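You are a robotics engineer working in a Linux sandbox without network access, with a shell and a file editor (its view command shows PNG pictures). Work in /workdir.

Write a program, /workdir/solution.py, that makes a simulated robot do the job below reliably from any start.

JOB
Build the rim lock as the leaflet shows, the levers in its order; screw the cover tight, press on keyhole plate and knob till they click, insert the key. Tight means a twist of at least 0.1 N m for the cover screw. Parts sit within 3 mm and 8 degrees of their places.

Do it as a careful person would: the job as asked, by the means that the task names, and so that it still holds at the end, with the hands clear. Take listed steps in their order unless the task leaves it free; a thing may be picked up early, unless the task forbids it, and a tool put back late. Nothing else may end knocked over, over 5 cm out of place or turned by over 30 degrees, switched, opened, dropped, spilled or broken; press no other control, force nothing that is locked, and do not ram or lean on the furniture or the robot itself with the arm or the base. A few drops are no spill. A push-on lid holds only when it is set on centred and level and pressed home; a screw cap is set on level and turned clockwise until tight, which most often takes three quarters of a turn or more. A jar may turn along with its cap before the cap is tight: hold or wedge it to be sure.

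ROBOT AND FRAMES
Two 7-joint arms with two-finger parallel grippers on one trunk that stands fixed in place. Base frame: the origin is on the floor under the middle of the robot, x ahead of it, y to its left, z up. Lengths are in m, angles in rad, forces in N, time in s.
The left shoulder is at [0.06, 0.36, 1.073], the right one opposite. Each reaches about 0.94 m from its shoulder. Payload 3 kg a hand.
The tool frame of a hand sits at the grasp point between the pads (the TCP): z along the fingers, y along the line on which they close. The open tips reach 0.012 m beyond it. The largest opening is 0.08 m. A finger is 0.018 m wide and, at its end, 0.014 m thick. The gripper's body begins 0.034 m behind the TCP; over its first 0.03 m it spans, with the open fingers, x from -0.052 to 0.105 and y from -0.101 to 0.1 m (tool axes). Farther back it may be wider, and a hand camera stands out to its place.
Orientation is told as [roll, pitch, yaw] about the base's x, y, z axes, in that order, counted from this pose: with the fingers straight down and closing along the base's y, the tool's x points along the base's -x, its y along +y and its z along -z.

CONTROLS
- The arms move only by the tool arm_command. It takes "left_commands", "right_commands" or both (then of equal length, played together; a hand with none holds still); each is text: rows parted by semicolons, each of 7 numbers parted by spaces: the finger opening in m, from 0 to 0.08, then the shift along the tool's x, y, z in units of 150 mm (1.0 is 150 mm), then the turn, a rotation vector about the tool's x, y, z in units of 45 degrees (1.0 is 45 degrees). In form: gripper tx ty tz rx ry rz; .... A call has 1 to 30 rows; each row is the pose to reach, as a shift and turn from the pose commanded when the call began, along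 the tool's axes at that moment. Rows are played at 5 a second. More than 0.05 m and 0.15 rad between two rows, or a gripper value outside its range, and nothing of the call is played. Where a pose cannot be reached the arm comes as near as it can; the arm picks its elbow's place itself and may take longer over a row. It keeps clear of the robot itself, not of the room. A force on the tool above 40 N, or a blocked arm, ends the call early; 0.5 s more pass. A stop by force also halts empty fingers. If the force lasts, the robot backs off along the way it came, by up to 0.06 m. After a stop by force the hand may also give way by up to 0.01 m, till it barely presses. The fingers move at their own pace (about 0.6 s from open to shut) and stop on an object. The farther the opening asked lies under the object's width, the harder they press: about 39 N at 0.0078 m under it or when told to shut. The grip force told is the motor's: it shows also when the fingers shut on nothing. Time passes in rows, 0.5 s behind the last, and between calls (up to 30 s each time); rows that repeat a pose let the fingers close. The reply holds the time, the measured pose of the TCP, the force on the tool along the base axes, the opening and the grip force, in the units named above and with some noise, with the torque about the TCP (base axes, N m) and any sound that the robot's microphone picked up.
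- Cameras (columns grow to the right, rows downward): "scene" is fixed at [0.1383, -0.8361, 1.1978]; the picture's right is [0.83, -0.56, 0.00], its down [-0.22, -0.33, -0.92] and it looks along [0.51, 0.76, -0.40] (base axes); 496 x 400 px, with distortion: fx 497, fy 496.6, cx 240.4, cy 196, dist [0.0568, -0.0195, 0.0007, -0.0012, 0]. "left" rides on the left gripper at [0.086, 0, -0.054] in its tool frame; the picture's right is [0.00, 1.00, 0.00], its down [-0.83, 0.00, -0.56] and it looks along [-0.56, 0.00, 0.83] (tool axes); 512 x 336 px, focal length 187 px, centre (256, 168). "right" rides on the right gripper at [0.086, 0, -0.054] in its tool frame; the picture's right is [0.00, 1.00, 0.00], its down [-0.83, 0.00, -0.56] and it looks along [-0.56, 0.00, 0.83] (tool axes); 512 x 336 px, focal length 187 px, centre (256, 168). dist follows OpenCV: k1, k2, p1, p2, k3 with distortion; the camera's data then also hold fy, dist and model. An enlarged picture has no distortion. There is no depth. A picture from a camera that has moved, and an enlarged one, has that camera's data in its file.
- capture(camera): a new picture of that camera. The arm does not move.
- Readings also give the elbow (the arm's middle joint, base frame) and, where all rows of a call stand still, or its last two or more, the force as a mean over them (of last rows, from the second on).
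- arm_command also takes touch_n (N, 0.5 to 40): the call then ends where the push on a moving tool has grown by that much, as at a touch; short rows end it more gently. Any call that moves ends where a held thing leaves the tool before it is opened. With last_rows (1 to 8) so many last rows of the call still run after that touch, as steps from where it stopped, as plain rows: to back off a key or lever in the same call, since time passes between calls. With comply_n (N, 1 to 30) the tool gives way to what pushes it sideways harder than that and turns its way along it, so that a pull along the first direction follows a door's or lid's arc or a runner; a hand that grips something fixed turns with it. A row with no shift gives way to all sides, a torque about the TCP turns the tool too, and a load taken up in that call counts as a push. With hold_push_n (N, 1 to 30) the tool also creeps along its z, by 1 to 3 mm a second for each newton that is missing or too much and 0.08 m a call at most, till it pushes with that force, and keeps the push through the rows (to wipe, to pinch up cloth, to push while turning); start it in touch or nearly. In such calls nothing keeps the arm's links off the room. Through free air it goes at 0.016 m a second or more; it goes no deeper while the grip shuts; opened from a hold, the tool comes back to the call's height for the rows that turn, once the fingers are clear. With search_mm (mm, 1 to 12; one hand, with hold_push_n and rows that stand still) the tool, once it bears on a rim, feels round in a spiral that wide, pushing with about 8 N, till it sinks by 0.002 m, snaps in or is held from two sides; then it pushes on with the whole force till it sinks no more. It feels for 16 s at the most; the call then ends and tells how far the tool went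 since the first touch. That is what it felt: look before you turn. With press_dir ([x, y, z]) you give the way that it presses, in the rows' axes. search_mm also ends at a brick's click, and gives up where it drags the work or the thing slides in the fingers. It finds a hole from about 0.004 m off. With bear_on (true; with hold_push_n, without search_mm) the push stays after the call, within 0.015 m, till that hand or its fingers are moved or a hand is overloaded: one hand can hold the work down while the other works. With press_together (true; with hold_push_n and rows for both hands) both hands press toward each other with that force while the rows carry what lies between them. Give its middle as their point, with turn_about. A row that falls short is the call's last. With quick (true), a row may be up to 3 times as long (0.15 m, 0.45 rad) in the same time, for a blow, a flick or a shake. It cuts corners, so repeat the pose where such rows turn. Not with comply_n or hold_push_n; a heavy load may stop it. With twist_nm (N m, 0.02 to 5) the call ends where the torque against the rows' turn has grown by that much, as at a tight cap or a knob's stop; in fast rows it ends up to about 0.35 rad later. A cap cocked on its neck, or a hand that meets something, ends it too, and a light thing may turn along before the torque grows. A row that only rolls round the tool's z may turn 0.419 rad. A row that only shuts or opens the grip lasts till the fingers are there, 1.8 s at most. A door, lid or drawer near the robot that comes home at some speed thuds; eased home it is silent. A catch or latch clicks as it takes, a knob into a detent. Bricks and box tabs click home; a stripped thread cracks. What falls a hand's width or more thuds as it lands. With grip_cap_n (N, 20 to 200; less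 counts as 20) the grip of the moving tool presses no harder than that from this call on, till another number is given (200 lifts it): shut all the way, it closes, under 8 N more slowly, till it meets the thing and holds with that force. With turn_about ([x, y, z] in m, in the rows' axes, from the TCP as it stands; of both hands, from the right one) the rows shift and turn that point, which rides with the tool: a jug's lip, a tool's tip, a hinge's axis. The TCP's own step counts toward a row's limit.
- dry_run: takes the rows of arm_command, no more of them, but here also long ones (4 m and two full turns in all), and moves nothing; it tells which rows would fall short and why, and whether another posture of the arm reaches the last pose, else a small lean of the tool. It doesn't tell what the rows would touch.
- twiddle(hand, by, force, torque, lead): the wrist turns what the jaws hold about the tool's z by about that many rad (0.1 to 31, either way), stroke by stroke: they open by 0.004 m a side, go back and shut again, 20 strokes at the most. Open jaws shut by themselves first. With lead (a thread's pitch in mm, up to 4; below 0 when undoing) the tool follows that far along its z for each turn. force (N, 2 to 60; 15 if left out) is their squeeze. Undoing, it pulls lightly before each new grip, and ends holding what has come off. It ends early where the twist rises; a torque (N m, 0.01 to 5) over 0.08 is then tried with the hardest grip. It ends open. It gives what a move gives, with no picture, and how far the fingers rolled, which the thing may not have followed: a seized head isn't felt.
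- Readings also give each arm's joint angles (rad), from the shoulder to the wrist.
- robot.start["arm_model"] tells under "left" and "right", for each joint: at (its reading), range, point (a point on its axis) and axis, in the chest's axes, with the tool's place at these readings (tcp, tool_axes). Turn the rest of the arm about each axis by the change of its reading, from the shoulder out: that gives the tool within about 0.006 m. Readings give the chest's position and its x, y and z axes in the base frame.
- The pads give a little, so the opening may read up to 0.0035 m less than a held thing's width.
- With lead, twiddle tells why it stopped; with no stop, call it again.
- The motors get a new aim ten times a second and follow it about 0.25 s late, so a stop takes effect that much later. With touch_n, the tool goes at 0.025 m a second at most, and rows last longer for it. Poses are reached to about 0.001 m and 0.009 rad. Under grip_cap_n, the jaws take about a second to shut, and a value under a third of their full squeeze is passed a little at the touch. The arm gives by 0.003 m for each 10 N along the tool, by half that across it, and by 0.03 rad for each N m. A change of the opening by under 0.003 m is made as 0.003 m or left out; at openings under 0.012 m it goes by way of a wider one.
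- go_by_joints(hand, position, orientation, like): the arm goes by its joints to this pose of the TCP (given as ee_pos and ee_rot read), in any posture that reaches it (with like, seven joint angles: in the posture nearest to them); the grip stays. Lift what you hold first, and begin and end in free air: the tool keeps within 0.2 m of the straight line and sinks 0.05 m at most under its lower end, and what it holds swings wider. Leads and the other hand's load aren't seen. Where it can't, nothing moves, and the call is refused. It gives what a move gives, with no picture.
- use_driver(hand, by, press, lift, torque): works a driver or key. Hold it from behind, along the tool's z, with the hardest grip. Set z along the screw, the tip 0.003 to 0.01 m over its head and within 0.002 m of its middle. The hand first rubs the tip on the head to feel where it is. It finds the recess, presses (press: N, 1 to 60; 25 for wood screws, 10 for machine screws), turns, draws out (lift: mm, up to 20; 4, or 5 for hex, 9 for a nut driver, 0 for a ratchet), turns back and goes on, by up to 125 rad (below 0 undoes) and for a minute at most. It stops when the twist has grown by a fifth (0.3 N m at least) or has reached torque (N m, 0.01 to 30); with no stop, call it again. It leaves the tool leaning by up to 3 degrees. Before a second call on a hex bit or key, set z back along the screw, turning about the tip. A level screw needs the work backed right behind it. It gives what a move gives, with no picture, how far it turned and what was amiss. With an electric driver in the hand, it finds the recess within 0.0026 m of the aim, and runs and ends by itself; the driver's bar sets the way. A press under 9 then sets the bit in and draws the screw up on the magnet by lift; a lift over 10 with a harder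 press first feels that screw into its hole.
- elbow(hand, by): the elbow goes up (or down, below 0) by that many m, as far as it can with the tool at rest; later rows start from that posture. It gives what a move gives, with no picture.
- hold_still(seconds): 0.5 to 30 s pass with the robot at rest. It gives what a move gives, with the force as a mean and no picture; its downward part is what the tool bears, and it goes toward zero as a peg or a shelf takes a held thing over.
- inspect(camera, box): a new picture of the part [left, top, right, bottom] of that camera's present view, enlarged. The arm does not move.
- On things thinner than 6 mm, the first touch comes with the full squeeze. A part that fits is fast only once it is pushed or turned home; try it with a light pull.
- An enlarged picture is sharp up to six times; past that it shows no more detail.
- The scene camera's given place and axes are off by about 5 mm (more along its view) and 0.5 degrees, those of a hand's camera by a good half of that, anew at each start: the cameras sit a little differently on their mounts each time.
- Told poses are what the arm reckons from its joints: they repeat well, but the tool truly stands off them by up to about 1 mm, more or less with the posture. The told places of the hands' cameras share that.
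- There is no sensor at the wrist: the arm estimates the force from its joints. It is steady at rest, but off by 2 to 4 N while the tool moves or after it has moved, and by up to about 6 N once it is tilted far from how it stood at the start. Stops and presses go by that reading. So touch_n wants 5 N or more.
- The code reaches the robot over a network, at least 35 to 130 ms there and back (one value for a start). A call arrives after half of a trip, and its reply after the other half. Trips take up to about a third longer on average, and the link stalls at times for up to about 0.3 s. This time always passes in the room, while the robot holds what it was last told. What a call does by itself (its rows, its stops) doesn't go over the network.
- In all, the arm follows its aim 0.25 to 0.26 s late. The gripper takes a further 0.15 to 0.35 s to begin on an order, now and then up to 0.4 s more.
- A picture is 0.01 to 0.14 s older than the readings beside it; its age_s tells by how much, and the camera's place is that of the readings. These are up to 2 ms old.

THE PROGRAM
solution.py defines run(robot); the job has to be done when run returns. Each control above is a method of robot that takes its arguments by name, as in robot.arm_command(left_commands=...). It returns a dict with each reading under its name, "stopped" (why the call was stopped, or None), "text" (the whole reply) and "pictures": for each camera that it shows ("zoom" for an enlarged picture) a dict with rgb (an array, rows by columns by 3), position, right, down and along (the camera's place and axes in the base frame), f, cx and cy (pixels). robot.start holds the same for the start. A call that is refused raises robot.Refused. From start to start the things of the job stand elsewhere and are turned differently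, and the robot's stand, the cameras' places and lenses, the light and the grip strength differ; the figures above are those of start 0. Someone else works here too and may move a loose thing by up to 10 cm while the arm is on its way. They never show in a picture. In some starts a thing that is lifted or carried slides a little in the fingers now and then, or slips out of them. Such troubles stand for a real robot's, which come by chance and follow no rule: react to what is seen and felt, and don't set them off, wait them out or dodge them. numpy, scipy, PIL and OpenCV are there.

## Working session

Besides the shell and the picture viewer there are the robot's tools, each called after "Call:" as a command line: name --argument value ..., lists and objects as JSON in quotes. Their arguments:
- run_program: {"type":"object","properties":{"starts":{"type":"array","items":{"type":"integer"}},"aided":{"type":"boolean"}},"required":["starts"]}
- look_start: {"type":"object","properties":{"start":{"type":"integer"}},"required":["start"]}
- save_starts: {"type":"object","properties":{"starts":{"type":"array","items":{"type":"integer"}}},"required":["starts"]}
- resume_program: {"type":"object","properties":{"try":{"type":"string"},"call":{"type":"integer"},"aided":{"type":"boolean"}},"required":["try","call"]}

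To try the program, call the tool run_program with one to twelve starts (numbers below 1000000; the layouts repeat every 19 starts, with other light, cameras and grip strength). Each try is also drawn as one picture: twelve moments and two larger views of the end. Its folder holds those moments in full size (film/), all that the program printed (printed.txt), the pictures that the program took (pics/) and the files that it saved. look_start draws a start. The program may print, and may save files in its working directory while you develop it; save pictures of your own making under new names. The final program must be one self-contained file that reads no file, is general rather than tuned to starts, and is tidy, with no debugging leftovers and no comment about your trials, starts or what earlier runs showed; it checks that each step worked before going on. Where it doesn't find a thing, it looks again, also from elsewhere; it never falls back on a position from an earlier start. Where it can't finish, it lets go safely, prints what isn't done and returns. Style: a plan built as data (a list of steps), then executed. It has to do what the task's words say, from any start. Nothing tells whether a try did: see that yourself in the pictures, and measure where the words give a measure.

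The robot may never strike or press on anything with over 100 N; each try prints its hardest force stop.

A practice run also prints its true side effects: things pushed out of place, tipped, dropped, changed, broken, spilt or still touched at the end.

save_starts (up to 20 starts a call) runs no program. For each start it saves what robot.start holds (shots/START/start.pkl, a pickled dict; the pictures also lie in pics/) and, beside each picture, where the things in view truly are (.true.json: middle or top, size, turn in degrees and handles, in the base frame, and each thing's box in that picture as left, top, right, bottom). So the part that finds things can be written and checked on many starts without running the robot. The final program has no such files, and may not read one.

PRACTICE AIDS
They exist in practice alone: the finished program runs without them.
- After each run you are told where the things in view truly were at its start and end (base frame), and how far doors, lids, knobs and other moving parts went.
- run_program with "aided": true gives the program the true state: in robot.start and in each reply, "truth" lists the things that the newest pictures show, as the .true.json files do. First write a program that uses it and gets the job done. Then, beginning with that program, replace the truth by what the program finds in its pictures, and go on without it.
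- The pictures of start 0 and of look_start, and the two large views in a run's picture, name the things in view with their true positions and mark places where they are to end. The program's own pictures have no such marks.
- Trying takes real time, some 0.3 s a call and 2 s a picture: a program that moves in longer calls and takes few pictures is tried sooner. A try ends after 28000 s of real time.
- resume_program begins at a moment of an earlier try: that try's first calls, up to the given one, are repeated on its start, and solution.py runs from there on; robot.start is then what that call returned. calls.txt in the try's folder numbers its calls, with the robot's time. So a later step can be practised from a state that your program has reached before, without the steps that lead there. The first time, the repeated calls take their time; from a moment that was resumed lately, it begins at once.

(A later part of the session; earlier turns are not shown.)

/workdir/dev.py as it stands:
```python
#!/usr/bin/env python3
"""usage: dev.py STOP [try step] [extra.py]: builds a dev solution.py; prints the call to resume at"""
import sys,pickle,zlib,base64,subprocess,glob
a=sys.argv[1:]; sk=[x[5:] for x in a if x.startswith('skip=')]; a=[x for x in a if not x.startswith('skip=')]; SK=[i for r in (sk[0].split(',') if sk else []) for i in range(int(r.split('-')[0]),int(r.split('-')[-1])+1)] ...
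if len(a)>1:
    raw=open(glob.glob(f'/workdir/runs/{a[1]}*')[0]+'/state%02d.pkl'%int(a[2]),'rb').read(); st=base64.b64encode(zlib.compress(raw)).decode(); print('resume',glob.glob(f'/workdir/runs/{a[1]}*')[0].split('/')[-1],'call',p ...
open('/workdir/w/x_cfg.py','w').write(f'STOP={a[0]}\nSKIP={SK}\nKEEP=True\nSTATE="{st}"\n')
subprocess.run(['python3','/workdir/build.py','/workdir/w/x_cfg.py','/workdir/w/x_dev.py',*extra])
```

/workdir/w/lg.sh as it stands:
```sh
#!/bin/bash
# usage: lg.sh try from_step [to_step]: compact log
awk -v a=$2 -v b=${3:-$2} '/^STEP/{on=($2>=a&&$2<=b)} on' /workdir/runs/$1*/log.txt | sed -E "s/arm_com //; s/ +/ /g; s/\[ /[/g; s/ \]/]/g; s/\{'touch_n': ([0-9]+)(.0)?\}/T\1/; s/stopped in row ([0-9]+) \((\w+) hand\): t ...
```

Call:
run_program --starts '[36,38,43,47]'

```text
start 36: the program ran to its end; ended at 453 s after 303 calls; force stops 0; side effects: none; picture: runs/033_start36/film.png
truly, at the start (base frame, m): rim lock case middle [0.77, -0.092, 0.758], turned -91.0 degrees; dead bolt middle [0.845, 0.121, 0.75], turned -55.0 degrees; red lever middle [0.678, 0.123, 0.757], turned -78.0 degrees; yellow lever middle [0.714, 0.236, 0.757], turned -78.0 degrees; green lever middle [0.621, 0.111, 0.757], turned -78.0 degrees; blue lever middle [0.657, 0.224, 0.757], turned -78.0 degrees; white lever middle [0.735, 0.134, 0.757], turned -78.0 degrees; bevelled latch middle [0.85, 0.248, 0.749], turned -83.0 degrees; brass follower middle [0.814, 0.337, 0.75], turned -110.0 degrees; latch spring middle [0.863, -0.249, 0.759], turned -90.0 degrees; copper link middle [0.819, -0.275, 0.758], turned -90.0 degrees; snib slide middle [0.863, -0.305, 0.758], turned -90.0 degrees; black lock cover middle [0.798, -0.466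, 0.746], turned -60.0 degrees; square spindle middle [0.697, -0.239, 0.773], turned -90.0 degrees; brass rose middle [0.604, 0.214, 0.752], turned -78.0 degrees; long door key middle [0.699, -0.311, 0.786], turned -90.0 degrees
truly, at the end (base frame, m): rim lock case middle [0.751, -0.1, 0.758], turned -92.0 degrees; dead bolt middle [0.845, 0.121, 0.75], turned -55.0 degrees; red lever middle [0.678, 0.123, 0.757], turned -78.0 degrees; yellow lever middle [0.714, 0.236, 0.757], turned -78.0 degrees; green lever middle [0.621, 0.111, 0.757], turned -78.0 degrees; blue lever middle [0.657, 0.224, 0.757], turned -78.0 degrees; white lever middle [0.735, 0.134, 0.757], turned -78.0 degrees; bevelled latch middle [0.85, 0.248, 0.749], turned -83.0 degrees; brass follower middle [0.814, 0.337, 0.75], turned -110.0 degrees; latch spring middle [0.833, -0.254, 0.759], turned -90.0 degrees; copper link middle [0.788, -0.28, 0.758], turned -90.0 degrees; snib slide middle [0.832, -0.31, 0.758], turned -90.0 degrees; black lock cover middle [0.751, -0.1, 0.773], turned -92.0 degrees; square spindle middle [0.667, -0.243, 0.773], turned -90.0 degrees; brass rose middle [0.604, 0.214, 0.752], turned -78.0 degrees; long door key middle [0.668, -0.316, 0.786], turned -90.0 degrees
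end 23:00 843 s

start 38: the program ran to its end; ended at 431 s after 277 calls; force stops 0; side effects: none; picture: runs/033_start38/film.png
truly, at the start (base frame, m): rim lock case middle [0.783, -0.074, 0.758], turned -69.0 degrees; dead bolt middle [0.858, 0.135, 0.75], turned -96.0 degrees; red lever middle [0.678, 0.149, 0.757], turned -101.0 degrees; yellow lever middle [0.755, 0.239, 0.757], turned -101.0 degrees; green lever middle [0.621, 0.16, 0.757], turned -101.0 degrees; blue lever middle [0.698, 0.251, 0.757], turned -101.0 degrees; white lever middle [0.735, 0.137, 0.757], turned -101.0 degrees; bevelled latch middle [0.845, 0.304, 0.749], turned -95.0 degrees; brass follower middle [0.657, 0.389, 0.75], turned -71.0 degrees; copper link middle [0.785, -0.282, 0.758], turned -92.0 degrees; snib slide middle [0.828, -0.314, 0.758], turned -92.0 degrees; black lock cover middle [0.698, -0.454, 0.746], turned -82.0 degrees; square spindle middle [0.664, -0.242, 0.773], turned -92.0 degrees; brass rose middle [0.646, 0.261, 0.752], turned -101.0 degrees; long door key middle [0.664, -0.315, 0.786], turned -92.0 degrees; keyhole plate middle [0.73, -0.315, 0.759], turned -92.0 degrees
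truly, at the end (base frame, m): rim lock case middle [0.743, -0.091, 0.758], turned -69.0 degrees; dead bolt middle [0.858, 0.135, 0.75], turned -96.0 degrees; red lever middle [0.678, 0.149, 0.757], turned -101.0 degrees; yellow lever middle [0.755, 0.239, 0.757], turned -101.0 degrees; green lever middle [0.621, 0.16, 0.757], turned -101.0 degrees; blue lever middle [0.698, 0.251, 0.757], turned -101.0 degrees; white lever middle [0.735, 0.137, 0.757], turned -101.0 degrees; bevelled latch middle [0.845, 0.304, 0.749], turned -95.0 degrees; brass follower middle [0.657, 0.389, 0.75], turned -71.0 degrees; latch spring middle [0.829, -0.258, 0.759], turned -92.0 degrees; copper link middle [0.785, -0.282, 0.758], turned -92.0 degrees; snib slide middle [0.828, -0.314, 0.758], turned -92.0 degrees; black lock cover middle [0.743, -0.091, 0.773], turned -69.0 degrees; square spindle middle [0.664, -0.242, 0.773], turned -92.0 degrees; brass rose middle [0.646, 0.261, 0.752], turned -101.0 degrees; long door key middle [0.663, -0.315, 0.786], turned -92.0 degrees
end 22:58 775 s

start 43: the program ran to its end; ended at 539 s after 366 calls; force stops 0; side effects: none; picture: runs/033_start43/film.png
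truly, at the start (base frame, m): rim lock case middle [0.806, -0.089, 0.758], turned -94.0 degrees; dead bolt middle [0.867, 0.099, 0.75], turned -95.0 degrees; red lever middle [0.683, 0.146, 0.757], turned -97.0 degrees; yellow lever middle [0.753, 0.243, 0.757], turned -97.0 degrees; green lever middle [0.625, 0.153, 0.757], turned -97.0 degrees; blue lever middle [0.695, 0.25, 0.757], turned -97.0 degrees; white lever middle [0.74, 0.139, 0.757], turned -97.0 degrees; bevelled latch middle [0.839, 0.264, 0.749], turned -93.0 degrees; brass follower middle [0.842, 0.393, 0.75], turned -104.0 degrees; latch spring middle [0.863, -0.249, 0.759], turned -90.0 degrees; copper link middle [0.819, -0.275, 0.758], turned -90.0 degrees; snib slide middle [0.863, -0.305, 0.758], turned -90.0 degrees; black lock cover middle [0.793, -0.444, 0.746], turned -80.0 degrees; square spindle middle [0.697, -0.239, 0.773], turned -90.0 degrees; brass rose middle [0.641, 0.256, 0.752], turned -97.0 degrees; long door key middle [0.699, -0.311, 0.786], turned -90.0 degrees
truly, at the end (base frame, m): rim lock case middle [0.764, -0.105, 0.758], turned -94.0 degrees; dead bolt middle [0.867, 0.099, 0.75], turned -95.0 degrees; red lever middle [0.683, 0.146, 0.757], turned -97.0 degrees; yellow lever middle [0.753, 0.243, 0.757], turned -97.0 degrees; green lever middle [0.625, 0.153, 0.757], turned -97.0 degrees; blue lever middle [0.695, 0.25, 0.757], turned -97.0 degrees; white lever middle [0.74, 0.139, 0.757], turned -97.0 degrees; bevelled latch middle [0.839, 0.264, 0.749], turned -93.0 degrees; brass follower middle [0.842, 0.393, 0.75], turned -104.0 degrees; latch spring middle [0.833, -0.253, 0.759], turned -90.0 degrees; copper link middle [0.789, -0.279, 0.758], turned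 -90.0 degrees; snib slide middle [0.833, -0.309, 0.758], turned -90.0 degrees; black lock cover middle [0.764, -0.105, 0.773], turned -94.0 degrees; square spindle middle [0.667, -0.243, 0.773], turned -90.0 degrees; brass rose middle [0.641, 0.256, 0.752], turned -97.0 degrees; long door key middle [0.669, -0.316, 0.786], turned -90.0 degrees
end 23:02 1015 s

start 47: the program ran to its end; ended at 456 s after 292 calls; force stops 0; side effects: none; picture: runs/033_start47/film.png
truly, at the start (base frame, m): rim lock case middle [0.773, -0.051, 0.758], turned -92.0 degrees; dead bolt middle [0.891, 0.114, 0.75], turned -90.0 degrees; red lever middle [0.709, 0.13, 0.757], turned -92.0 degrees; yellow lever middle [0.769, 0.232, 0.757], turned -92.0 degrees; green lever middle [0.651, 0.131, 0.757], turned -92.0 degrees; blue lever middle [0.711, 0.234, 0.757], turned -92.0 degrees; white lever middle [0.767, 0.128, 0.757], turned -92.0 degrees; bevelled latch middle [0.906, 0.303, 0.749], turned -78.0 degrees; brass follower middle [0.676, 0.36, 0.75], turned -86.0 degrees; latch spring middle [0.849, -0.226, 0.759], turned -90.0 degrees; copper link middle [0.805, -0.252, 0.758], turned -90.0 degrees; snib slide middle [0.848, -0.282, 0.758], turned -90.0 degrees; black lock cover middle [0.749, -0.467, 0.746], turned -55.0 degrees; square spindle middle [0.683, -0.215, 0.773], turned -90.0 degrees; brass rose middle [0.657, 0.235, 0.752], turned -92.0 degrees; long door key middle [0.684, -0.288, 0.786], turned -90.0 degrees
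truly, at the end (base frame, m): rim lock case middle [0.739, -0.066, 0.758], turned -92.0 degrees; dead bolt middle [0.891, 0.114, 0.75], turned -90.0 degrees; red lever middle [0.709, 0.13, 0.757], turned -92.0 degrees; yellow lever middle [0.769, 0.232, 0.757], turned -92.0 degrees; green lever middle [0.651, 0.131, 0.757], turned -92.0 degrees; blue lever middle [0.711, 0.234, 0.757], turned -92.0 degrees; white lever middle [0.767, 0.128, 0.757], turned -92.0 degrees; bevelled latch middle [0.906, 0.303, 0.749], turned -78.0 degrees; brass follower middle [0.676, 0.36, 0.75], turned -86.0 degrees; latch spring middle [0.828, -0.229, 0.759], turned -90.0 degrees; copper link middle [0.784, -0.255, 0.758], turned -90.0 degrees; snib slide middle [0.828, -0.285, 0.758], turned -90.0 degrees; black lock cover middle [0.739, -0.066, 0.773], turned -93.0 degrees; square spindle middle [0.663, -0.218, 0.773], turned -90.0 degrees; brass rose middle [0.657, 0.235, 0.752], turned -92.0 degrees; long door key middle [0.664, -0.291, 0.786], turned -90.0 degrees
end 22:59 785 s
```

```bash
cd /workdir; for s in 36 38 43 47; do echo == $s; grep -E "^(ROLL|STROKE|TWIST|TWID|REFUSED|  REFUSED|GAP|PRINT)" runs/033_start$s/log.txt | cut -c1-220; done
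```

```text
== 36
ROLL 25.200994227580622 5.2009942275806225
STROKE 0 w 9.6 (True, -120) [-0.14, -0.14, -0.15] [-0.15, -0.14] [ 707.   -150.35  782.45] 30
STROKE 1 w 9.9 (True, -120) [-0.09, -0.07, -0.09] [-0.04, -0.03] [ 708.   -150.15  782.65] 32
STROKE 2 w 9.6 (True, -120) [0.08, 0.1, 0.08] [0.02, 0.02] [ 708.2  -150.05  783.25] 34
STROKE 3 w 9.6 (True, -120) [-0.15, -0.15, -0.14] [-0.17, -0.19] [ 707.   -150.15  782.35] 37
STROKE 4 w 9.6 (True, -120) [0.12, 0.11, 0.13] [0.09, 0.09] [ 707.5  -150.85  782.85] 32
STROKE 5 w 9.6 (True, -120) [-0.15, -0.14, -0.13] [-0.04, -0.03] [ 707.2  -150.15  783.15] 35
STROKE 6 w 9.6 (True, -120) [-0.24, -0.24, -0.26] [-0.27, -0.27] [ 707.9  -150.65  782.95] 38
STROKE 7 w 9.9 (True, -120) [-0.08, -0.07, -0.07] [-0.07, -0.07] [ 707.   -150.05  782.95] 39
STROKE 8 w 9.1 (True, -120) [0.08, 0.05, 0.06] [0.07, 0.08] [ 707.4  -150.85  783.15] 33
STROKE 9 w 9.1 (True, -120) [-0.13, -0.11, -0.08] [-0.11, -0.11] [ 707.8  -149.85  783.35] 26
STROKE 10 w 9.4 (True, -119) [-0.13, -0.11, -0.13] [-0.16, -0.15] [ 707.5  -150.25  782.75] 26
STROKE 11 w 9.4 (True, -120) [-0.1, -0.11, -0.08] [-0.13, -0.13] [ 707.6  -150.95  782.55] 25
TWIST 0.1 open (True, 40) [-0.07, -0.08] shut (False, 6) [-0.02, -0.01]
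TWIST 0.1 open (True, 40) [-0.09, -0.06] shut (False, 4) [-0.06, -0.05]
TWIST 0.14 open (True, 41) [-0.05, -0.05] shut (True, 40) [-0.23, -0.22]
TWIST 0.14 open (True, 40) [0.05, 0.04] shut (False, 10) [0.1, 0.11]
TWIST 0.18 open (True, 40) [0.01, 0.01] shut (True, 40) [0.02, 0.04]
TWID 0.12 the twist at the wrist rose to the torque asked for 0.384 2
TWID 0.12 None 1.501 2
GAP 0.0186468324532143
== 38
ROLL 32.38643486057924 12.386434860579243
STROKE 0 w 9.5 (True, -120) [0.0, 0.03, 0.02] [0.01, 0.02] [ 721.98 -154.02  782.62] 30
STROKE 1 w 9.9 (True, -120) [0.24, 0.25, 0.25] [0.23, 0.23] [ 721.38 -154.12  782.82] 27
STROKE 2 w 9.5 (True, -120) [0.07, 0.05, 0.08] [0.02, 0.02] [ 721.38 -153.72  783.02] 31
STROKE 3 w 9.5 (True, -120) [0.04, 0.04, 0.04] [0.05, 0.05] [ 721.78 -153.52  782.92] 32
STROKE 4 w 9.5 (True, -120) [0.04, 0.02, 0.02] [0.08, 0.08] [ 721.88 -153.72  783.02] 34
STROKE 5 w 9.5 (True, -120) [0.09, 0.1, 0.1] [0.04, 0.04] [ 721.88 -154.52  782.82] 34
STROKE 6 w 9.5 (True, -120) [0.11, 0.12, 0.12] [0.04, 0.04] [ 721.78 -154.02  783.22] 36
STROKE 7 w 9.5 (True, -120) [0.17, 0.17, 0.17] [0.02, 0.02] [ 722.18 -153.92  783.22] 38
STROKE 8 w 9.1 (True, -120) [-0.08, -0.05, -0.04] [0.02, 0.04] [ 721.48 -153.92  782.52] 34
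STROKE 9 w 9.1 (True, -120) [0.01, -0.02, -0.02] [-0.09, -0.1] [ 721.58 -153.62  782.22] 23
STROKE 10 w 9.1 (True, -120) [0.11, 0.14, 0.14] [0.22, 0.22] [ 721.78 -154.62  782.92] 22
STROKE 11 w 9.1 (True, -120) [-0.11, -0.08, -0.08] [0.07, 0.08] [ 722.28 -153.92  783.12] 22
TWIST 0.1 open (True, 40) [0.12, 0.12] shut (False, 28) [0.13, 0.16]
TWIST 0.1 open (False, 11) [0.03, 0.02] shut (False, 2) [0.13, 0.15]
TWIST 0.14 open (True, 40) [0.15, 0.16] shut (False, 23) [0.15, 0.13]
TWIST 0.14 open (True, 40) [-0.02, -0.02] shut (False, 3) [0.23, 0.27]
TWIST 0.18 open (True, 40) [-0.04, -0.03] shut (False, 9) [0.12, 0.14]
TWID 0.12 the twist at the wrist rose to the torque asked for 0.314 2
TWID 0.12 the twist at the wrist rose to the torque asked for 0.035 2
GAP 0.0979378804015596
== 43
ROLL 23.75913484652395 3.759134846523949
STROKE 0 w 9.6 (True, -120) [0.17, 0.16, 0.17] [0.14, 0.14] [ 720.15 -153.68  782.47] 35
STROKE 1 w 9.9 (True, -120) [0.19, 0.19, 0.2] [0.23, 0.23] [ 719.75 -155.38  781.77] 38
STROKE 2 w 9.9 (True, -120) [-0.15, -0.16, -0.15] [-0.04, -0.04] [ 719.95 -154.68  781.37] 41
STROKE 3 w 9.6 (True, -120) [-0.01, -0.03, -0.02] [-0.01, -0.01] [ 719.35 -153.88  782.67] 33
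STROKE 4 w 9.6 (True, -120) [0.13, 0.14, 0.13] [0.02, 0.03] [ 719.35 -154.18  781.67] 34
STROKE 5 w 9.6 (True, -120) [-0.01, -0.01, 0.0] [-0.01, 0.0] [ 719.85 -155.28  782.27] 31
STROKE 6 w 9.6 (True, -120) [-0.04, -0.05, -0.04] [-0.04, -0.04] [ 719.55 -154.38  782.57] 37
STROKE 7 w 9.6 (True, -120) [0.06, 0.05, 0.06] [-0.01, -0.01] [ 719.95 -154.58  781.87] 35
STROKE 8 w 9.3 (True, -120) [0.1, 0.12, 0.1] [0.13, 0.13] [ 720.15 -154.28  781.97] 30
STROKE 9 w 9.3 (True, -120) [0.0, 0.0, 0.02] [0.0, 0.0] [ 719.95 -154.78  782.47] 21
STROKE 10 w 9.0 (True, -120) [-0.07, -0.05, -0.03] [-0.07, -0.07] [ 720.05 -154.08  782.57] 23
STROKE 11 w 9.0 (True, -120) [-0.11, -0.07, -0.06] [-0.09, -0.1] [ 720.25 -154.38  782.47] 20
TWIST 0.1 open (False, 10) [-0.15, -0.15] shut (False, 9) [-0.13, -0.1]
TWIST 0.1 open (True, 40) [-0.2, -0.2] shut (True, 40) [0.06, 0.06]
TWIST 0.14 open (True, 40) [-0.06, -0.07] shut (True, 40) [-0.07, -0.06]
TWIST 0.14 open (True, 40) [0.01, 0.01] shut (False, 5) [0.22, 0.27]
TWIST 0.18 open (True, 40) [0.1, 0.1] shut (True, 40) [0.03, 0.05]
TWID 0.12 None 1.501 3
TWID 0.12 None 1.501 3
GAP 0.16276069662933423
== 47
ROLL 36.48105186253875 16.48105186253875
STROKE 0 w 9.6 (True, -120) [-0.01, -0.01, -0.01] [-0.01, 0.0] [ 697.32 -115.5   782.63] 28
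STROKE 1 w 9.6 (True, -120) [0.06, 0.04, 0.04] [0.04, 0.05] [ 696.92 -115.7   782.13] 27
STROKE 2 w 9.6 (True, -120) [-0.03, -0.04, -0.02] [-0.09, -0.1] [ 696.22 -114.8   781.93] 29
STROKE 3 w 9.6 (True, -120) [-0.16, -0.17, -0.17] [0.0, 0.0] [ 696.92 -115.3   782.13] 29
STROKE 4 w 9.6 (True, -120) [-0.09, -0.07, -0.06] [-0.01, 0.0] [ 697.02 -116.    782.13] 31
STROKE 5 w 9.3 (True, -120) [-0.05, -0.04, -0.05] [-0.02, -0.02] [ 696.32 -116.1   782.03] 32
STROKE 6 w 9.3 (True, -120) [-0.05, -0.05, -0.07] [-0.14, -0.14] [ 696.52 -115.9   781.23] 36
STROKE 7 w 9.3 (True, -120) [-0.22, -0.22, -0.23] [-0.12, -0.12] [ 696.12 -115.7   782.33] 36
STROKE 8 w 9.0 (True, -119) [0.0, 0.01, 0.03] [-0.06, -0.04] [ 696.82 -115.1   782.63] 34
STROKE 9 w 9.0 (True, -119) [-0.18, -0.14, -0.15] [-0.08, -0.09] [ 697.32 -115.8   782.23] 25
STROKE 10 w 9.0 (True, -120) [-0.24, -0.24, -0.26] [-0.04, -0.05] [ 696.22 -115.6   782.63] 25
STROKE 11 w 9.0 (True, -120) [0.01, -0.04, -0.03] [-0.05, -0.04] [ 696.32 -115.3   782.13] 23
TWIST 0.1 open (True, 40) [-0.14, -0.13] shut (False, 1) [0.03, 0.02]
TWIST 0.1 open (False, 22) [-0.04, -0.04] shut (False, 1) [-0.07, -0.1]
TWIST 0.14 open (True, 40) [-0.16, -0.16] shut (False, 27) [0.09, 0.07]
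TWIST 0.14 open (True, 40) [-0.1, -0.1] shut (False, 1) [-0.01, 0.0]
TWIST 0.18 open (True, 41) [-0.09, -0.11] shut (False, 28) [0.04, 0.07]
TWID 0.12 the twist at the wrist rose to the torque asked for 0.017 2
TWID 0.12 the twist at the wrist rose to the torque asked for 0.0 2
GAP 0.027900154114263387
```

```bash
cd /workdir; W=260 bash w/lg.sh 032_start37 17 18 | grep -v "fit[0-9]" | sed -n 20,62p; echo; echo ==== 39; W=230 bash w/lg.sh 032_start39 16 18 | grep -v "view_lock\| spot " | head -60
```

```text
 #691 r r3 p=[712.7 -126.8 781.2] w=17.5 F=[-0.7 -1. 2.] t=1222
 #692 hold_st r r1 {'seconds': 0.5} p=[711.2 -127.3 781.6] w=9.4 F=[-0.5 1. 0.5] t=1287
 #693 r r1 p=[711.2 -127.4 781.6] w=16.3 F=[-0.7 0.1 0.5] t=1289
 #694 r r5 p=[711.3 -127.5 811.6] w=16.3 F=[0.5 -0.9 0.4] t=1290
 #695 l r18 p=[555. 53.9 852.7] w=79.7 F=[-0.6 0.8 -0.1] t=1294
 #700 l r17 p=[579.2 428.3 931.1] w=79.7 F=[0.4 -0.2 -0.4] t=1301
 #701 r r10 p=[711.7 -126.1 811.6] w=16.3 F=[0.2 -1.4 -0.5] t=1303
 #702 r r1 p=[711.7 -126.1 811.6] w=19.4 F=[0.4 -1.3 -0.5] t=1304
 #703 r r5 T12 p=[711.7 -126. 794.6] w=19.4 F=[0.8 0.4 0.3] t=1306
 #704 r r11 T5 p=[711.6 -125.9 781.] w=19.4 F=[0. -0.2 1.3] t=1308 TOUCH@10
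 #705 r r3 p=[711.4 -126.5 781.4] w=19.4 F=[-0.6 0.1 0.6] t=1310
 #706 twiddle r r1 {'hand': 'right', 'by': 30.787608005179976, 'force': 60, 'torque': 0.2, 'lead': 0.05} p=[708.4 -127.1 782.5] w=17.0 F=[0.6 -0.5 2.] t=1371 fingers rolled: 9.948 | strokes: 7
 stopped= None ['stopped', 'text', 't', 'chest position', 'chest axes', 'stops so far', 'fingers rolled', 'strokes', 'truth', 'pictures'] [0.05, -0.06, -0.04]
 #707 r r5 p=[708.5 -127.1 813.] w=17.0 F=[0.7 0.4 1.3] t=1373
 #708 l r18 p=[554.8 78.8 931.3] w=79.7 F=[-0.4 0.1 0.5] t=1376 left hand out of reach, approached as far as the arm can: row 13 (row 13: the arm would meet the other arm; short by 0.024 m and 0.052 rad) |
PRINT tighten the first screw: the left arm was stopped on its way
 #709 r r20 p=[708.3 -127.2 930.6] w=17.0 F=[1.4 0.1 0.4] t=1378 right hand out of reach, approached as far as the arm can: row 5 (row 5: joint 7 at its end (1 is at the shoulder); short by 0.009 m and 0.122 rad) |
PRINT tighten the first screw: the right arm was stopped on its way
 #710 l r15 p=[579.6 429.8 930.9] w=79.7 F=[-0.1 0. 0.3] t=1381
 #711 r r20 p=[708.2 -127.3 930.4] w=17.0 F=[1.2 -0.2 0.6] t=1382 right hand out of reach, approached as far as the arm can: row 3 (row 3: joint 7 at its end (1 is at the shoulder); short by 0.0 m and 0.122 rad) |
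PRINT tighten the first screw: the right arm was stopped on its way
PRINT FAILED 17
STEP 18 fit the second screw real 3633 cpu 196 {'arm_command': 1887, 'inspect': 264, 'capture': 17, 'twiddle': 716, 'hold_still': 11}
 #712 r r20 p=[708.2 -127.3 930.4] w=17.0 F=[1.3 -0.3 0.6] t=1384 right hand out of reach, approached as far as the arm can: row 3 (row 3: joint 7 at its end (1 is at the shoulder); short by 0.005 m and 0.122 rad) |
PRINT fit the second screw: the right arm was stopped on its way
 #713 r r20 p=[708.2 -127.4 930.4] w=17.0 F=[1.1 -0.3 0.8] t=1385 right hand out of reach, approached as far as the arm can: row 3 (row 3: joint 7 at its end (1 is at the shoulder); short by 0.005 m and 0.122 rad) |
PRINT fit the second screw: the right arm was stopped on its way
 #714 r r20 p=[708.2 -127.3 930.4] w=17.0 F=[1.2 -0.2 0.7] t=1386 right hand out of reach, approached as far as the arm can: row 3 (row 3: joint 7 at its end (1 is at the shoulder); short by 0.005 m and 0.122 rad) |
PRINT fit the second screw: the right arm was stopped on its way
 #715 r r20 p=[708.2 -127.3 930.4] w=17.0 F=[1.2 -0.1 0.8] t=1388 right hand out of reach, approached as far as the arm can: row 3 (row 3: joint 7 at its end (1 is at the shoulder); short by 0.005 m and 0.122 rad) |
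PRINT fit the second screw: the right arm was stopped on its way
 #716 r r20 p=[708.2 -127.3 930.4] w=17.0 F=[1.4 0. 0.8] t=1389 right hand out of reach, approached as far as the arm can: row 3 (row 3: joint 7 at its end (1 is at the shoulder); short by 0.005 m and 0.122 rad) |
PRINT fit the second screw: the right arm was stopped on its way
 #717 r r20 p=[708.2 -127.3 930.4] w=17.0 F=[1.3 -0.3 0.7] t=1391 right hand out of reach, approached as far as the arm can: row 3 (row 3: joint 7 at its end (1 is at the shoulder); short by 0.005 m and 0.122 rad) |
PRINT fit the second screw: the right arm was stopped on its way
 #718 r r20 p=[708.2 -127.3 930.4] w=17.0 F=[1.2 -0.1 0.8] t=1392 right hand out of reach, approached as far as the arm can: row 3 (row 3: joint 7 at its end (1 is at the shoulder); short by 0.005 m and 0.122 rad) |
PRINT fit the second screw: the right arm was stopped on its way
 #719 r r20 p=[708.2 -127.3 930.4] w=17.0 F=[1.1 0. 0.8] t=1393 right hand out of reach, approached as far as the arm can: row 3 (row 3: joint 7 at its end (1 is at the shoulder); short by 0.005 m and 0.122 rad) |
PRINT fit the second screw: the right arm was stopped on its way
PRINT FAILED 18
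 #720 r r20 p=[708.2 -127.3 930.4] w=17.0 F=[1.1 -0.2 0.6] t=1394 right hand out of reach, approached as far as the arm can: row 3 (row 3: joint 7 at its end (1 is at the shoulder); short by 0.01 m and 0.122 rad) |
PRINT while standing back: the right arm was stopped on its way
END 22:16:57 {'arm_command': 1900, 'inspect': 264, 'capture': 17, 'twiddle': 716, 'hold_still': 11}

==== 39
STEP 16 fit the first screw real 1800 cpu 121 {'arm_command': 1449, 'inspect': 188, 'capture': 7}
 #540 r r13 p=[614.3 -308.1 849.2] w=16.0 F=[1.1 0.7 -1.8] t=941
 #541 r r1 p=[614.3 -308.1 849.6] w=29.6 F=[0.1 0.3 -0.6] t=942
 #542 r r11 T12 p=[614.1 -308.5 802.3] w=29.6 F=[0.6 -0.2 -0.4] t=945 
 fit135 check screw p=[614.33 -308.52 748.72] yaw -87.9 tilt 0.1 share 0.82 n 77 d0=[-0.1 0.76 -0.18] [-0.02 -0.03 -0.]
 #544 r r3 p=[615.4 -307.5 785.1] w=22.8 F=[-1.4 0. 0.4] t=947 
 #545 r r10 T7 p=[615.7 -307.7 772.1] w=22.8 F=[-2.4 0. 4.8] t=949 
 #546 r r1 p=[615.8 -307.7 772.1] w=16.3 F=[-0.7 0.9 -0.3] t=950 stopped in row 1 (right hand): the force on the tool passed its limit at 40 N (the readings are from after the stop); the commanded pose is now the measured one
 #547 r r1 p=[615.8 -307.6 772.1] w=23.2 F=[-0.5 1. -0.3] t=951
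 #548 r r2 p=[615.3 -308. 801.9] w=23.2 F=[0.4 0. -2.4] t=952
PRINT fit the first screw: the fingers did not shut on the first screw
 #549 l r17 p=[578.9 429.2 929.6] w=79.8 F=[-0.1 0.1 0.] t=956
 #550 r r11 p=[578.7 -351.1 935.2] w=23.2 F=[1. 1.4 -2.4] t=959
 #551 r r1 p=[578.7 -351.2 935.2] w=80.2 F=[1.2 1.3 -2.3] t=960
 #559 r r14 p=[558.5 -298.6 935.5] w=80.2 F=[-0.5 -0.9 -2.7] t=964
 #565 r r10 p=[606.6 -302.8 849.7] w=80.2 F=[-0.6 2.3 -0.4] t=974
 #567 r r16 p=[608.2 -313.2 849.3] w=80.2 F=[-0.9 -0.9 -1.8] t=978
 fit186 confirm screw p=[615.11 -307.01 747.01] yaw -87.9 tilt 1.8 share 0.68 n 102 d0=[-0.4 -0.16 -0.33] [-1.58 -0.82 0.01]
 #569 r r15 p=[606.6 -302.2 849.8] w=80.2 F=[-0.2 0.3 -0.5] t=982
 #571 r r16 p=[608.2 -313.4 850.2] w=80.2 F=[0.1 1.5 -0.4] t=986
 fit187 confirm screw p=[615.58 -307.5 774.07] yaw -1.0 tilt 176.9 share 0.49 n 96 d0=[0.54 0.3 -1.74] [1.96 -2.69 -0.]
PRINT fit the first screw: no way to take the first screw to its place
 #573 r r19 p=[556.5 -257.9 955.8] w=80.2 F=[1.4 -1.3 0.3] t=993
 #581 r r14 p=[544. -333.3 955.6] w=80.2 F=[1.4 0.6 -1.6] t=997
 #587 r r15 p=[607. -301.9 850.] w=80.2 F=[-1.2 0.2 -1.2] t=1008
 #589 r r16 p=[608.1 -313.5 849.5] w=80.2 F=[0.3 0.1 1.1] t=1012
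 fit238 confirm screw p=[615.3 -306.99 746.99] yaw -87.7 tilt 1.7 share 0.69 n 104 d0=[-0.64 0.02 -0.43] [-2.41 -0.42 0.03]
PRINT fit the first screw: no way to take the first screw to its place
 #591 r r11 p=[554.3 -380.7 975.3] w=80.2 F=[0.4 0.2 -0.7] t=1018
 #599 r r14 p=[520.6 -290.6 975.5] w=80.2 F=[0.8 0.5 -1.6] t=1022
 #605 r r11 p=[607.7 -302.1 849.5] w=80.2 F=[0.1 0.2 -1.4] t=1033
 #607 r r16 p=[609.1 -313.1 849.8] w=80.2 F=[-0.8 1.2 -1.1] t=1037
 fit289 confirm screw p=[615.3 -306.95 746.74] yaw -88.5 tilt 1.4 share 0.71 n 102 d0=[-0.28 -1.13 0.56] [-2.53 -1.41 0.01]
 #609 r r16 p=[769. -312. 850.1] w=80.2 F=[-2.1 0.4 0.5] t=1041
 #611 r r16 p=[769.4 -324.1 849.5] w=80.2 F=[-0.9 1.5 -1.] t=1045
 fit290 confirm screw p=[775.56 -309.54 745.6] yaw 2.1 tilt 77.4 share 0.38 n 58 d0=[-1.67 -2.19 -1.68] [-0.72 0.71 0.05]
 #613 r r15 p=[732.3 -305. 850.] w=80.2 F=[1.5 0.2 -1.4] t=1049
 #615 r r16 p=[733.5 -315.9 850.] w=80.2 F=[-1.2 1.3 0.2] t=1053
 fit291 confirm screw p=[736.04 -315.39 758.78] yaw 179.5 tilt 74.9 share 0.33 n 36 d0=[4.87 -5.16 0.79] [-0.48 -0.31 0.13]
 #617 r r13 p=[613.9 -273.1 849.9] w=80.2 F=[-1.2 -0.7 0.4] t=1058
 #618 r r1 p=[613.9 -273. 849.9] w=35.3 F=[-1.1 -0.9 0.3] t=1059
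 #619 r r13 T12 p=[614.2 -272.5 792.7] w=35.3 F=[0.2 1.3 -0.8] t=1062
 fit292 check rack p=[794.44 -266.39 740.22] yaw -87.9 tilt 0.2 share 0.87 n 259 d0=[-1.64 -1.37 -0.28] [0.05 -0.05 0.59]
 #621 r r3 p=[612.4 -273. 775.8] w=35.3 F=[-1.7 1.1 0.3] t=1064
 #622 r r9 T7 p=[612.5 -272.6 762.4] w=35.3 F=[0.1 1. 0.9] t=1066
 #623 r r1 p=[612.4 -272.7 762.7] w=23.6 F=[-0.3 0.5 -0.1] t=1067
 TRUE square spindle [663. -235. 773.] -88.0 0
 TRUE long door key [668. -307. 786.] -88.0 4
 #624 r r4 p=[604.9 -273.5 762.6] w=23.6 F=[3.3 1.1 2.8] t=1069
 #625 r r1 p=[604. -273.5 762.4] w=29.6 F=[1.9 1.3 -0.7] t=1070
 #626 r r5 p=[604.4 -273.2 792.3] w=29.6 F=[0.1 1.1 -4.5] t=1071
PRINT fit the first screw: no way to take the first screw to its place
 #627 r r20 p=[544.7 -246.3 995.3] w=29.6 F=[0.6 0.1 -0.1] t=1077
 #628 r r9 p=[516.6 -234.2 995.2] w=29.6 F=[0.2 1.3 -1.9] t=1080
 #629 r r1 p=[516.6 -234.2 995.2] w=80.2 F=[0.4 1.2 -1.8] t=1081
 #635 r r14 p=[497.3 -348.2 995.] w=80.2 F=[0.4 2.1 -0.4] t=1085
 #641 r r16 p=[598.2 -302.4 849.3] w=80.2 F=[-0.1 0.9 -0.5] t=1098
 #643 r r16 p=[600. -314.7 849.7] w=80.2 F=[-0.6 2.8 -1.5] t=1102
 fit343 confirm screw p=[607.41 -307.84 746.25] yaw -87.7 tilt 1.2 share 0.72 n 103 d0=[-0.14 0.4 -1.7] [-1.61 -0.87 -0.]
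PRINT fit the first screw: no way to take the first screw to its place
```

```bash
cd /workdir; W=200 bash w/lg.sh 032_start43 8 8 | grep -v "view_lock\| spot " | head -42; echo; echo ==== 45; W=200 bash w/lg.sh 032_start45 6 6 | grep -v "view_lock\| spot " | head -24; echo ==== 46;  W=200 bash w/lg.sh 032_start46 10 10 | grep -v "view_lock\| spot " | head -14
```

```text
STEP 8 fit the bolt real 606 cpu 34 {'arm_command': 487, 'inspect': 78, 'capture': 3}
 #189 r r20 p=[593.3 -406.9 931.2] w=9.0 F=[0.7 0.2 -1.3] t=301 
 #190 r r4 p=[579.2 -429.5 931.2] w=9.0 F=[1.7 1.3 -0.6] t=303
 #191 l r20 p=[817.2 102.2 850.3] w=79.5 F=[-0.7 1. -0.6] t=308 
 #192 l r8 p=[867.1 100.6 851.] w=79.5 F=[-3.8 1.9 0.2] t=310
 #193 l r1 p=[867.1 100.7 850.8] w=29.9 F=[-3.9 1.9 0.2] t=311
 #194 l r14 T12 p=[866.7 100.7 789.2] w=29.9 F=[-0.4 2.6 0.] t=315 
 fit37 check bolt p=[866.3 116.86 739.7] yaw -95.2 tilt 0.1 share 0.78 n 252 d0=[-1.4 -2.06 -0.25] [0.06 0.01 -0.45]
 #196 l r8 p=[864.7 102.8 789.3] w=29.9 F=[-1.7 1.5 0.1] t=317
 #197 l r2 T12 p=[864.7 102.8 789.3] w=29.9 F=[-1.6 1.6 0.2] t=318 
 fit38 check bolt p=[866.28 117.11 739.56] yaw -95.2 tilt 0.1 share 0.73 n 270 d0=[-0.24 -0.04 -0.14] [0.01 0.06 0.06]
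 fit39 check bolt p=[866.22 117.11 739.38] yaw -95.3 tilt 0.5 share 0.74 n 274 d0=[-0.24 -0.1 -0.32] [0.19 0.39 -0.04]
 #199 l r3 p=[864.9 103.2 773.] w=15.9 F=[-2.2 0.7 -1.] t=322 
 #200 l r9 T7 p=[864.9 103.5 759.2] w=15.9 F=[-0.3 1.8 0.3] t=325 
 #201 l r1 p=[864.9 103.5 759.3] w=3.8 F=[-0.3 2.1 -0.4] t=326
 TRUE dead bolt [801. 121. 750.] -85.0 0
 #202 l r19 p=[798.6 125. 759.4] w=3.8 F=[0.2 -0.9 -1.5] t=330 
 #203 l r1 p=[798.6 125. 759.4] w=9.9 F=[-0.1 -0.8 -1.4] t=331
 #204 l r5 p=[798.2 124.7 789.1] w=9.9 F=[0.2 1.5 -0.2] t=333 
 #205 l r20 p=[796.5 96.3 850.8] w=9.9 F=[-0.3 0.3 0.7] t=338 
 #206 l r15 p=[795.5 77.2 850.5] w=9.9 F=[1.1 1.9 0.1] t=342
 #207 l r1 p=[795.8 76.2 850.7] w=41.8 F=[1.2 -0.3 1.5] t=343
 #208 l r14 T12 p=[795.6 76.5 788.3] w=41.8 F=[0.1 0. 1.] t=346 
 fit40 check bolt p=[803.93 139.09 739.68] yaw -88.4 tilt 0.4 share 0.36 n 125 d0=[-0.28 3.81 -0.01] [-0.03 0.07 6.87]
 fit41 check bolt p=[800.16 139.04 739.24] yaw -84.5 tilt 0.8 share 0.78 n 304 d0=[0.11 0.05 -0.43] [0.19 0.51 10.8]
 #210 l r20 p=[802.6 76.1 789.4] w=41.8 F=[-0.4 1.4 -0.8] t=354 
 #211 l r10 p=[805.6 75.4 789.6] w=41.8 F=[-2. 0. 0.1] t=356
 fit42 check bolt p=[798.63 138.7 740.81] yaw -85.2 tilt 0.7 share 0.62 n 218 d0=[-0.27 0.11 -0.04] [-0.06 -0.06 -0.77]
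 fit43 check bolt p=[796.91 139.38 738.9] yaw -86.1 tilt 1.6 share 0.80 n 280 d0=[-1.09 -1.55 -1.94] [-1.64 0.66 -1.66]
 #213 l r20 p=[804.9 75. 790.6] w=41.8 F=[1.3 0.2 -0.3] t=364 
 #214 l r12 p=[804.9 75. 789.5] w=41.8 F=[1.3 2.3 0.1] t=367
 fit44 check bolt p=[798.08 139.18 741.73] yaw -83.7 tilt 1.6 share 0.59 n 206 d0=[-0.98 -1.35 -0.15] [-0.05 -0.01 2.48]
 fit45 check bolt p=[800.24 139.34 739.35] yaw -84.3 tilt 1.1 share 0.84 n 293 d0=[-0.96 0.86 -2.49] [1.86 -0.51 1.8]
PRINT fit the bolt: the bolt does not lie still
 #216 l r20 p=[805.6 75.9 789.2] w=41.8 F=[1.1 0.7 0.3] t=374 
 #217 l r12 p=[806. 75.2 789.9] w=41.8 F=[0.1 0.5 -0.5] t=377
 #218 l r2 T12 p=[806. 75.2 789.9] w=41.8 F=[0.3 0.5 -0.4] t=378 
 fit46 check bolt p=[798.7 139.08 740.99] yaw -85.3 tilt 1.0 share 0.63 n 219 d0=[-0.73 0.16 -0.11] [-0.06 -0.06 -0.95]
 fit47 check bolt p=[797.15 139.57 739.19] yaw -85.9 tilt 1.2 share 0.83 n 288 d0=[-1.35 -1.36 -1.9] [-1.51 0.3 -1.53]
 #220 l r20 p=[805. 75.4 789.5] w=41.8 F=[-0.6 0. 0.9] t=385 
 #221 l r12 p=[805.5 75.6 789.4] w=41.8 F=[0.8 0.7 0.6] t=388
 fit48 check bolt p=[798.06 138.67 741.31] yaw -84.5 tilt 1.2 share 0.61 n 212 d0=[-0.02 -1.07 -0.19] [-0.01 0.01 1.35]

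==== 45
STEP 6 fit the snib real 461 cpu 27 {'arm_command': 345, 'inspect': 56, 'capture': 5}
 #141 r r10 p=[818.5 -287. 849.9] w=40.6 F=[0.1 -0.6 1.] t=221
 #142 r r1 p=[818.3 -287.1 849.7] w=29.7 F=[-0.1 -0.8 1.] t=222
 #143 r r12 T12 p=[818.8 -286.8 799.8] w=29.7 F=[1.2 0.2 1.3] t=225 
 fit22 check snib p=[829.4 -286.2 747.62] yaw -90.0 tilt 0.3 share 0.91 n 115 d0=[-0.3 -0.47 0.08] [0.13 0.1 0.31]
 #145 r r20 p=[829.2 -285.7 800.8] w=29.7 F=[-1.2 -0.3 0.8] t=230
 #146 r r1 p=[829.2 -285.7 800.8] w=32.5 F=[-1.2 -0.4 0.9] t=231
 fit23 check snib p=[830.16 -286.01 747.72] yaw -90.5 tilt 0.3 share 0.90 n 193 d0=[-0.18 0.76 0.09] [-0.06 0.03 -0.53]
 #148 r r20 p=[818.9 -286.4 800.7] w=32.5 F=[0.3 0.8 0.3] t=236
 #149 r r1 p=[818.9 -286.4 800.7] w=29.7 F=[0.2 0.7 0.2] t=237
 #150 r r2 T12 p=[818.8 -286.2 799.4] w=29.7 F=[0.3 0.8 0.6] t=238 
 fit24 check snib p=[829.6 -286.27 747.78] yaw -90.8 tilt 0.2 share 0.87 n 109 d0=[0.26 -0.56 0.07] [0.04 -0.03 -0.28]
PRINT fit the snib: the snib does not lie still
 #152 r r20 p=[829.3 -285.3 800.3] w=29.7 F=[0.4 -0.4 -0.1] t=243
 #153 r r1 p=[829.3 -285.3 800.3] w=32.5 F=[0.4 -0.3 -0.2] t=245
 fit25 check snib p=[830.25 -286.14 747.84] yaw -90.5 tilt 0.2 share 0.93 n 211 d0=[-0.14 0.65 0.06] [-0.05 0.03 0.27]
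 #155 r r20 p=[818.7 -287.3 800.9] w=32.5 F=[-0.8 -1.7 -0.4] t=249
 #156 r r1 p=[818.7 -287.3 800.9] w=29.7 F=[-0.9 -1.6 -0.4] t=251
 #157 r r2 T12 p=[818.5 -287.3 799.8] w=29.7 F=[-0.4 -1.3 0.3] t=252 
 fit26 check snib p=[829.23 -286.19 747.87] yaw -90.8 tilt 0.2 share 0.87 n 110 d0=[0.06 -1.02 0.03] [0.08 -0.08 -0.28]
 #159 r r20 p=[829. -285.7 800.8] w=29.7 F=[-1.1 0.6 -0.1] t=256
 #160 r r1 p=[829. -285.7 800.8] w=32.5 F=[-1.2 0.7 -0.1] t=258
 fit27 check snib p=[830.02 -286.31 747.85] yaw -90.7 tilt 0.2 share 0.90 n 206 d0=[0.11 0.8 -0.02] [-0.06 0.04 0.08]
PRINT fit the snib: the snib does not lie still
==== 46
STEP 10 fit lever 1 real 1021 cpu 86 {'arm_command': 754, 'inspect': 132, 'capture': 10}
 #311 l r18 p=[581.1 429.2 930.5] w=79.9 F=[-2. 0. -0.4] t=530
 #312 r r9 p=[699.7 -102.2 851.] w=13.2 F=[-0.1 0.9 -2.1] t=533
 #313 r r1 p=[699.7 -102.2 850.9] w=30.2 F=[-0.3 0.9 -2.5] t=534
 #314 r r12 T12 p=[699.3 -102. 797.8] w=30.2 F=[0.5 -0.7 0.] t=537 
 fit90 check case p=[756.3 -90.7 742.47] yaw -89.6 tilt 0.1 share 0.79 n 492 d0=[-0.42 -0. -0.06] [-0.09 0.02 -0.08]
 #316 r r3 p=[699.8 -101.8 781.3] w=15.4 F=[0.8 -0.8 -0.4] t=539 
 #317 r r9 T7 p=[699.7 -101.9 767.5] w=15.4 F=[0.2 0.8 -0.3] t=541 
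 #318 r r1 p=[700. -102. 767.9] w=2.7 F=[1.3 0. 0.9] t=542
 TRUE rim lock case [748. -92. 758.] -89.0 0
 TRUE dead bolt [734. -110. 756.] -89.0 0
 TRUE bevelled latch [773. -128. 755.] -89.0 0
 TRUE brass follower [779. -41. 756.] -91.0 0
 TRUE latch spring [769. -64. 750.] 91.0 30
```

```bash
cd /workdir; cat w/st.py; sed -n 1,60p w/t_plan5.py; W=200 bash w/lg.sh 032_start46 7 9 | grep -E "sits|TRUE|PRINT"
```

```text
from dev import *
class FR: start={f'{s}_{k}':v for s in('left','right') for k,v in dict(ee_rot=[0,0,0],ee_pos=[.6,0,1],gripper_width=.08,wrist_force=[0,0,0]).items()}; Refused=RuntimeError
def state(r,i):
    st=pickle.load(open(rundir(r)+'/state%02d.pkl'%i,'rb')); w=Locksmith(FR); w.bench.loose.update(st['loose']); w.bench.built.update(st['built']); w.lever_order=st['order']; w.lookout.tints=st['tints']
    for s in PLAN:
        if s.skill is Locksmith.fit: w.seats[s.arguments[0]]=s.arguments[1]
        if s.skill is Locksmith.fit_lever and w.lever_order: w.seats[w.lever_order[s.arguments[0]]]=s.arguments[1]
    return w
def top(b,k=0.75,extra=(),label=''):
    r=Relief(b.bodies()+list(extra),0.0); h=r.heights[int(80/r.cell):int(530/r.cell),int(170/r.cell):int(1200/r.cell)]*r.STEP
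    im=cv2.applyColorMap(np.clip(np.sqrt(h)*28,0,255).astype(np.uint8),cv2.COLORMAP_TURBO)[::-1,::-1]
    im=cv2.resize(im,None,fx=k*r.cell,fy=k*r.cell,interpolation=cv2.INTER_AREA); cv2.putText(im,label,(4,16),0,.55,(255,255,255),1); return im
if __name__=='__main__':
    T=[top(state(a.split(':')[0],int(a.split(':')[1])).bench,label=a) for a in sys.argv[1:]]
    show(pad([pad(T[i:i+2],1) for i in range(0,len(T),2)],0),1560)
from st import *
import time
def dry(w,name):
    out=[]; b=w.bench; t0=time.process_time()
    def take(arm,name,choose):
        g=choose()
        if g is None: raise Setback('none')
        w.grasp=g; out.append('%s%.0f%s'%(arm.side[0],tilt_of(g.source@g.tool@DOWN),'' if any(g.grip is x for x in KINDS[name].grips) else '*%.0f'%g.grip.width))
    def lay(place,gap): b.loose[name]=place; out[-1]+='>%.0f'%tilt_of(place)
    def slide(arm,name,d):
        g=Planner(b,name).slide(arm,d)
        if g is None: raise Setback('noslide')
        b.put(name,g.target); out.append('S')
    w.take,w.lay_down,w.slide=take,lay,slide; w.park=lambda a:None
    try: w.fetch(name); out[-1]+='/%.0f'%tilt_of(w.grasp.target@w.grasp.tool@DOWN)
    except Setback as e: out.append('FAIL')
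    return ','.join(out)+('(%.0fs)'%(time.process_time()-t0) if time.process_time()-t0>6 else '')
def names(w):
    return [s.arguments[0] if s.skill is Locksmith.fit else w.lever_order[s.arguments[0]] for s in PLAN if s.skill in(Locksmith.fit,Locksmith.fit_lever)]
def build(w,n): w.bench.loose.pop(n); w.bench.built[n]=w.seats[n].pose
if __name__=='__main__':
  if sys.argv[1]=='all':
    for d in sys.argv[2:]:
        w=state(d,4); res=[]
        for n in names(w): res.append(n[:4]+':'+dry(w,n)); build(w,n)
        print(d,' '.join(res),flush=True)
  else:
    rng=np.random.default_rng(1); runs=['031_start%d'%i for i in range(24,36)]
    for name in sys.argv[2:]:
        for rest,side in zip(KINDS[name].rests(),[0,*KINDS[name].sides]):
            if side and side[0]==180: continue
            res=[]
            for k in range(int(sys.argv[1])):
                w=state(runs[rng.integers(12)],4)
                for n in names(w):
                    if n==name: break
                    build(w,n)
                G=Relief(w.bench.bodies(name),0.5); sh=KINDS[name].shape
                while True:
                    p=flat(rng.uniform(620,800),rng.uniform(-250,200) if name in('latch','bolt','follower','rose') or 'lever' in name else rng.uniform(-300,0),TABLE,rng.uniform(0,360))@shift(*-apply(rest,sh.middle)[:2])@rest
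                    c=G.clearance(apply(p,sh.points))
                    if c>-0.1: break
                    if c>-3.1 and G.clearance(apply(p,sh.points)[:,None]).max()<-2.9+apply(p,sh.points)[:,2].max()-TABLE+.2: p=lifted(p,-c); break
                w.bench.loose[name]=p; im=top(w.bench,label=name); res.append(dry(w,name)); "FAIL" in res[-1] and cv2.imwrite("/tmp/f_%s_%d_%d.png"%(name[:4],side and side[1],k),im)
            print(name,side,' | '.join(res),flush=True)
 TRUE latch spring [773. -128. 780.] 151.0 0
 TRUE latch spring [777. -62. 780.] 90.0 1
 TRUE latch spring [777. -61. 764.] 91.0 1
 TRUE latch spring [779. -62. 750.] 91.0 1
 TRUE latch spring [778. -62. 750.] 90.0 30
 fit64 sits spring p=[778.79 -61.39 745.74] yaw 90.8 tilt 0.1 share 0.68 n 59 d0=[-0.2 0.56 0.14] [0.01 0.17 0.2]
 TRUE dead bolt [809. 136. 750.] -89.0 0
 TRUE dead bolt [600. 10. 780.] -90.0 0
 TRUE dead bolt [601. 10. 758.] -90.0 0
 TRUE dead bolt [600. 10. 750.] -90.0 0
 TRUE dead bolt [746. -107. 793.] -89.0 0
 TRUE dead bolt [746. -107. 788.] -89.0 0
 TRUE dead bolt [741. -107. 785.] -89.0 0
 TRUE dead bolt [743. -109. 756.] -89.0 0
 fit75 sits bolt p=[741.29 -89.23 745.78] yaw -89.5 tilt 0.5 share 0.85 n 378 d0=[-0.54 -0.39 0.1] [0.53 0.15 0.01]
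 TRUE copper link [775. -60. 786.] -89.0 0
 TRUE copper link [775. -60. 771.] -89.0 0
 TRUE copper link [776. -60. 768.] -90.0 1
 TRUE copper link [779. -61. 756.] -90.0 0
 fit89 sits link p=[776.57 -60.74 754.1] yaw -89.1 tilt 0.7 share 0.88 n 191 d0=[-1.31 -1.47 0.15] [0.67 0.09 0.37]
```

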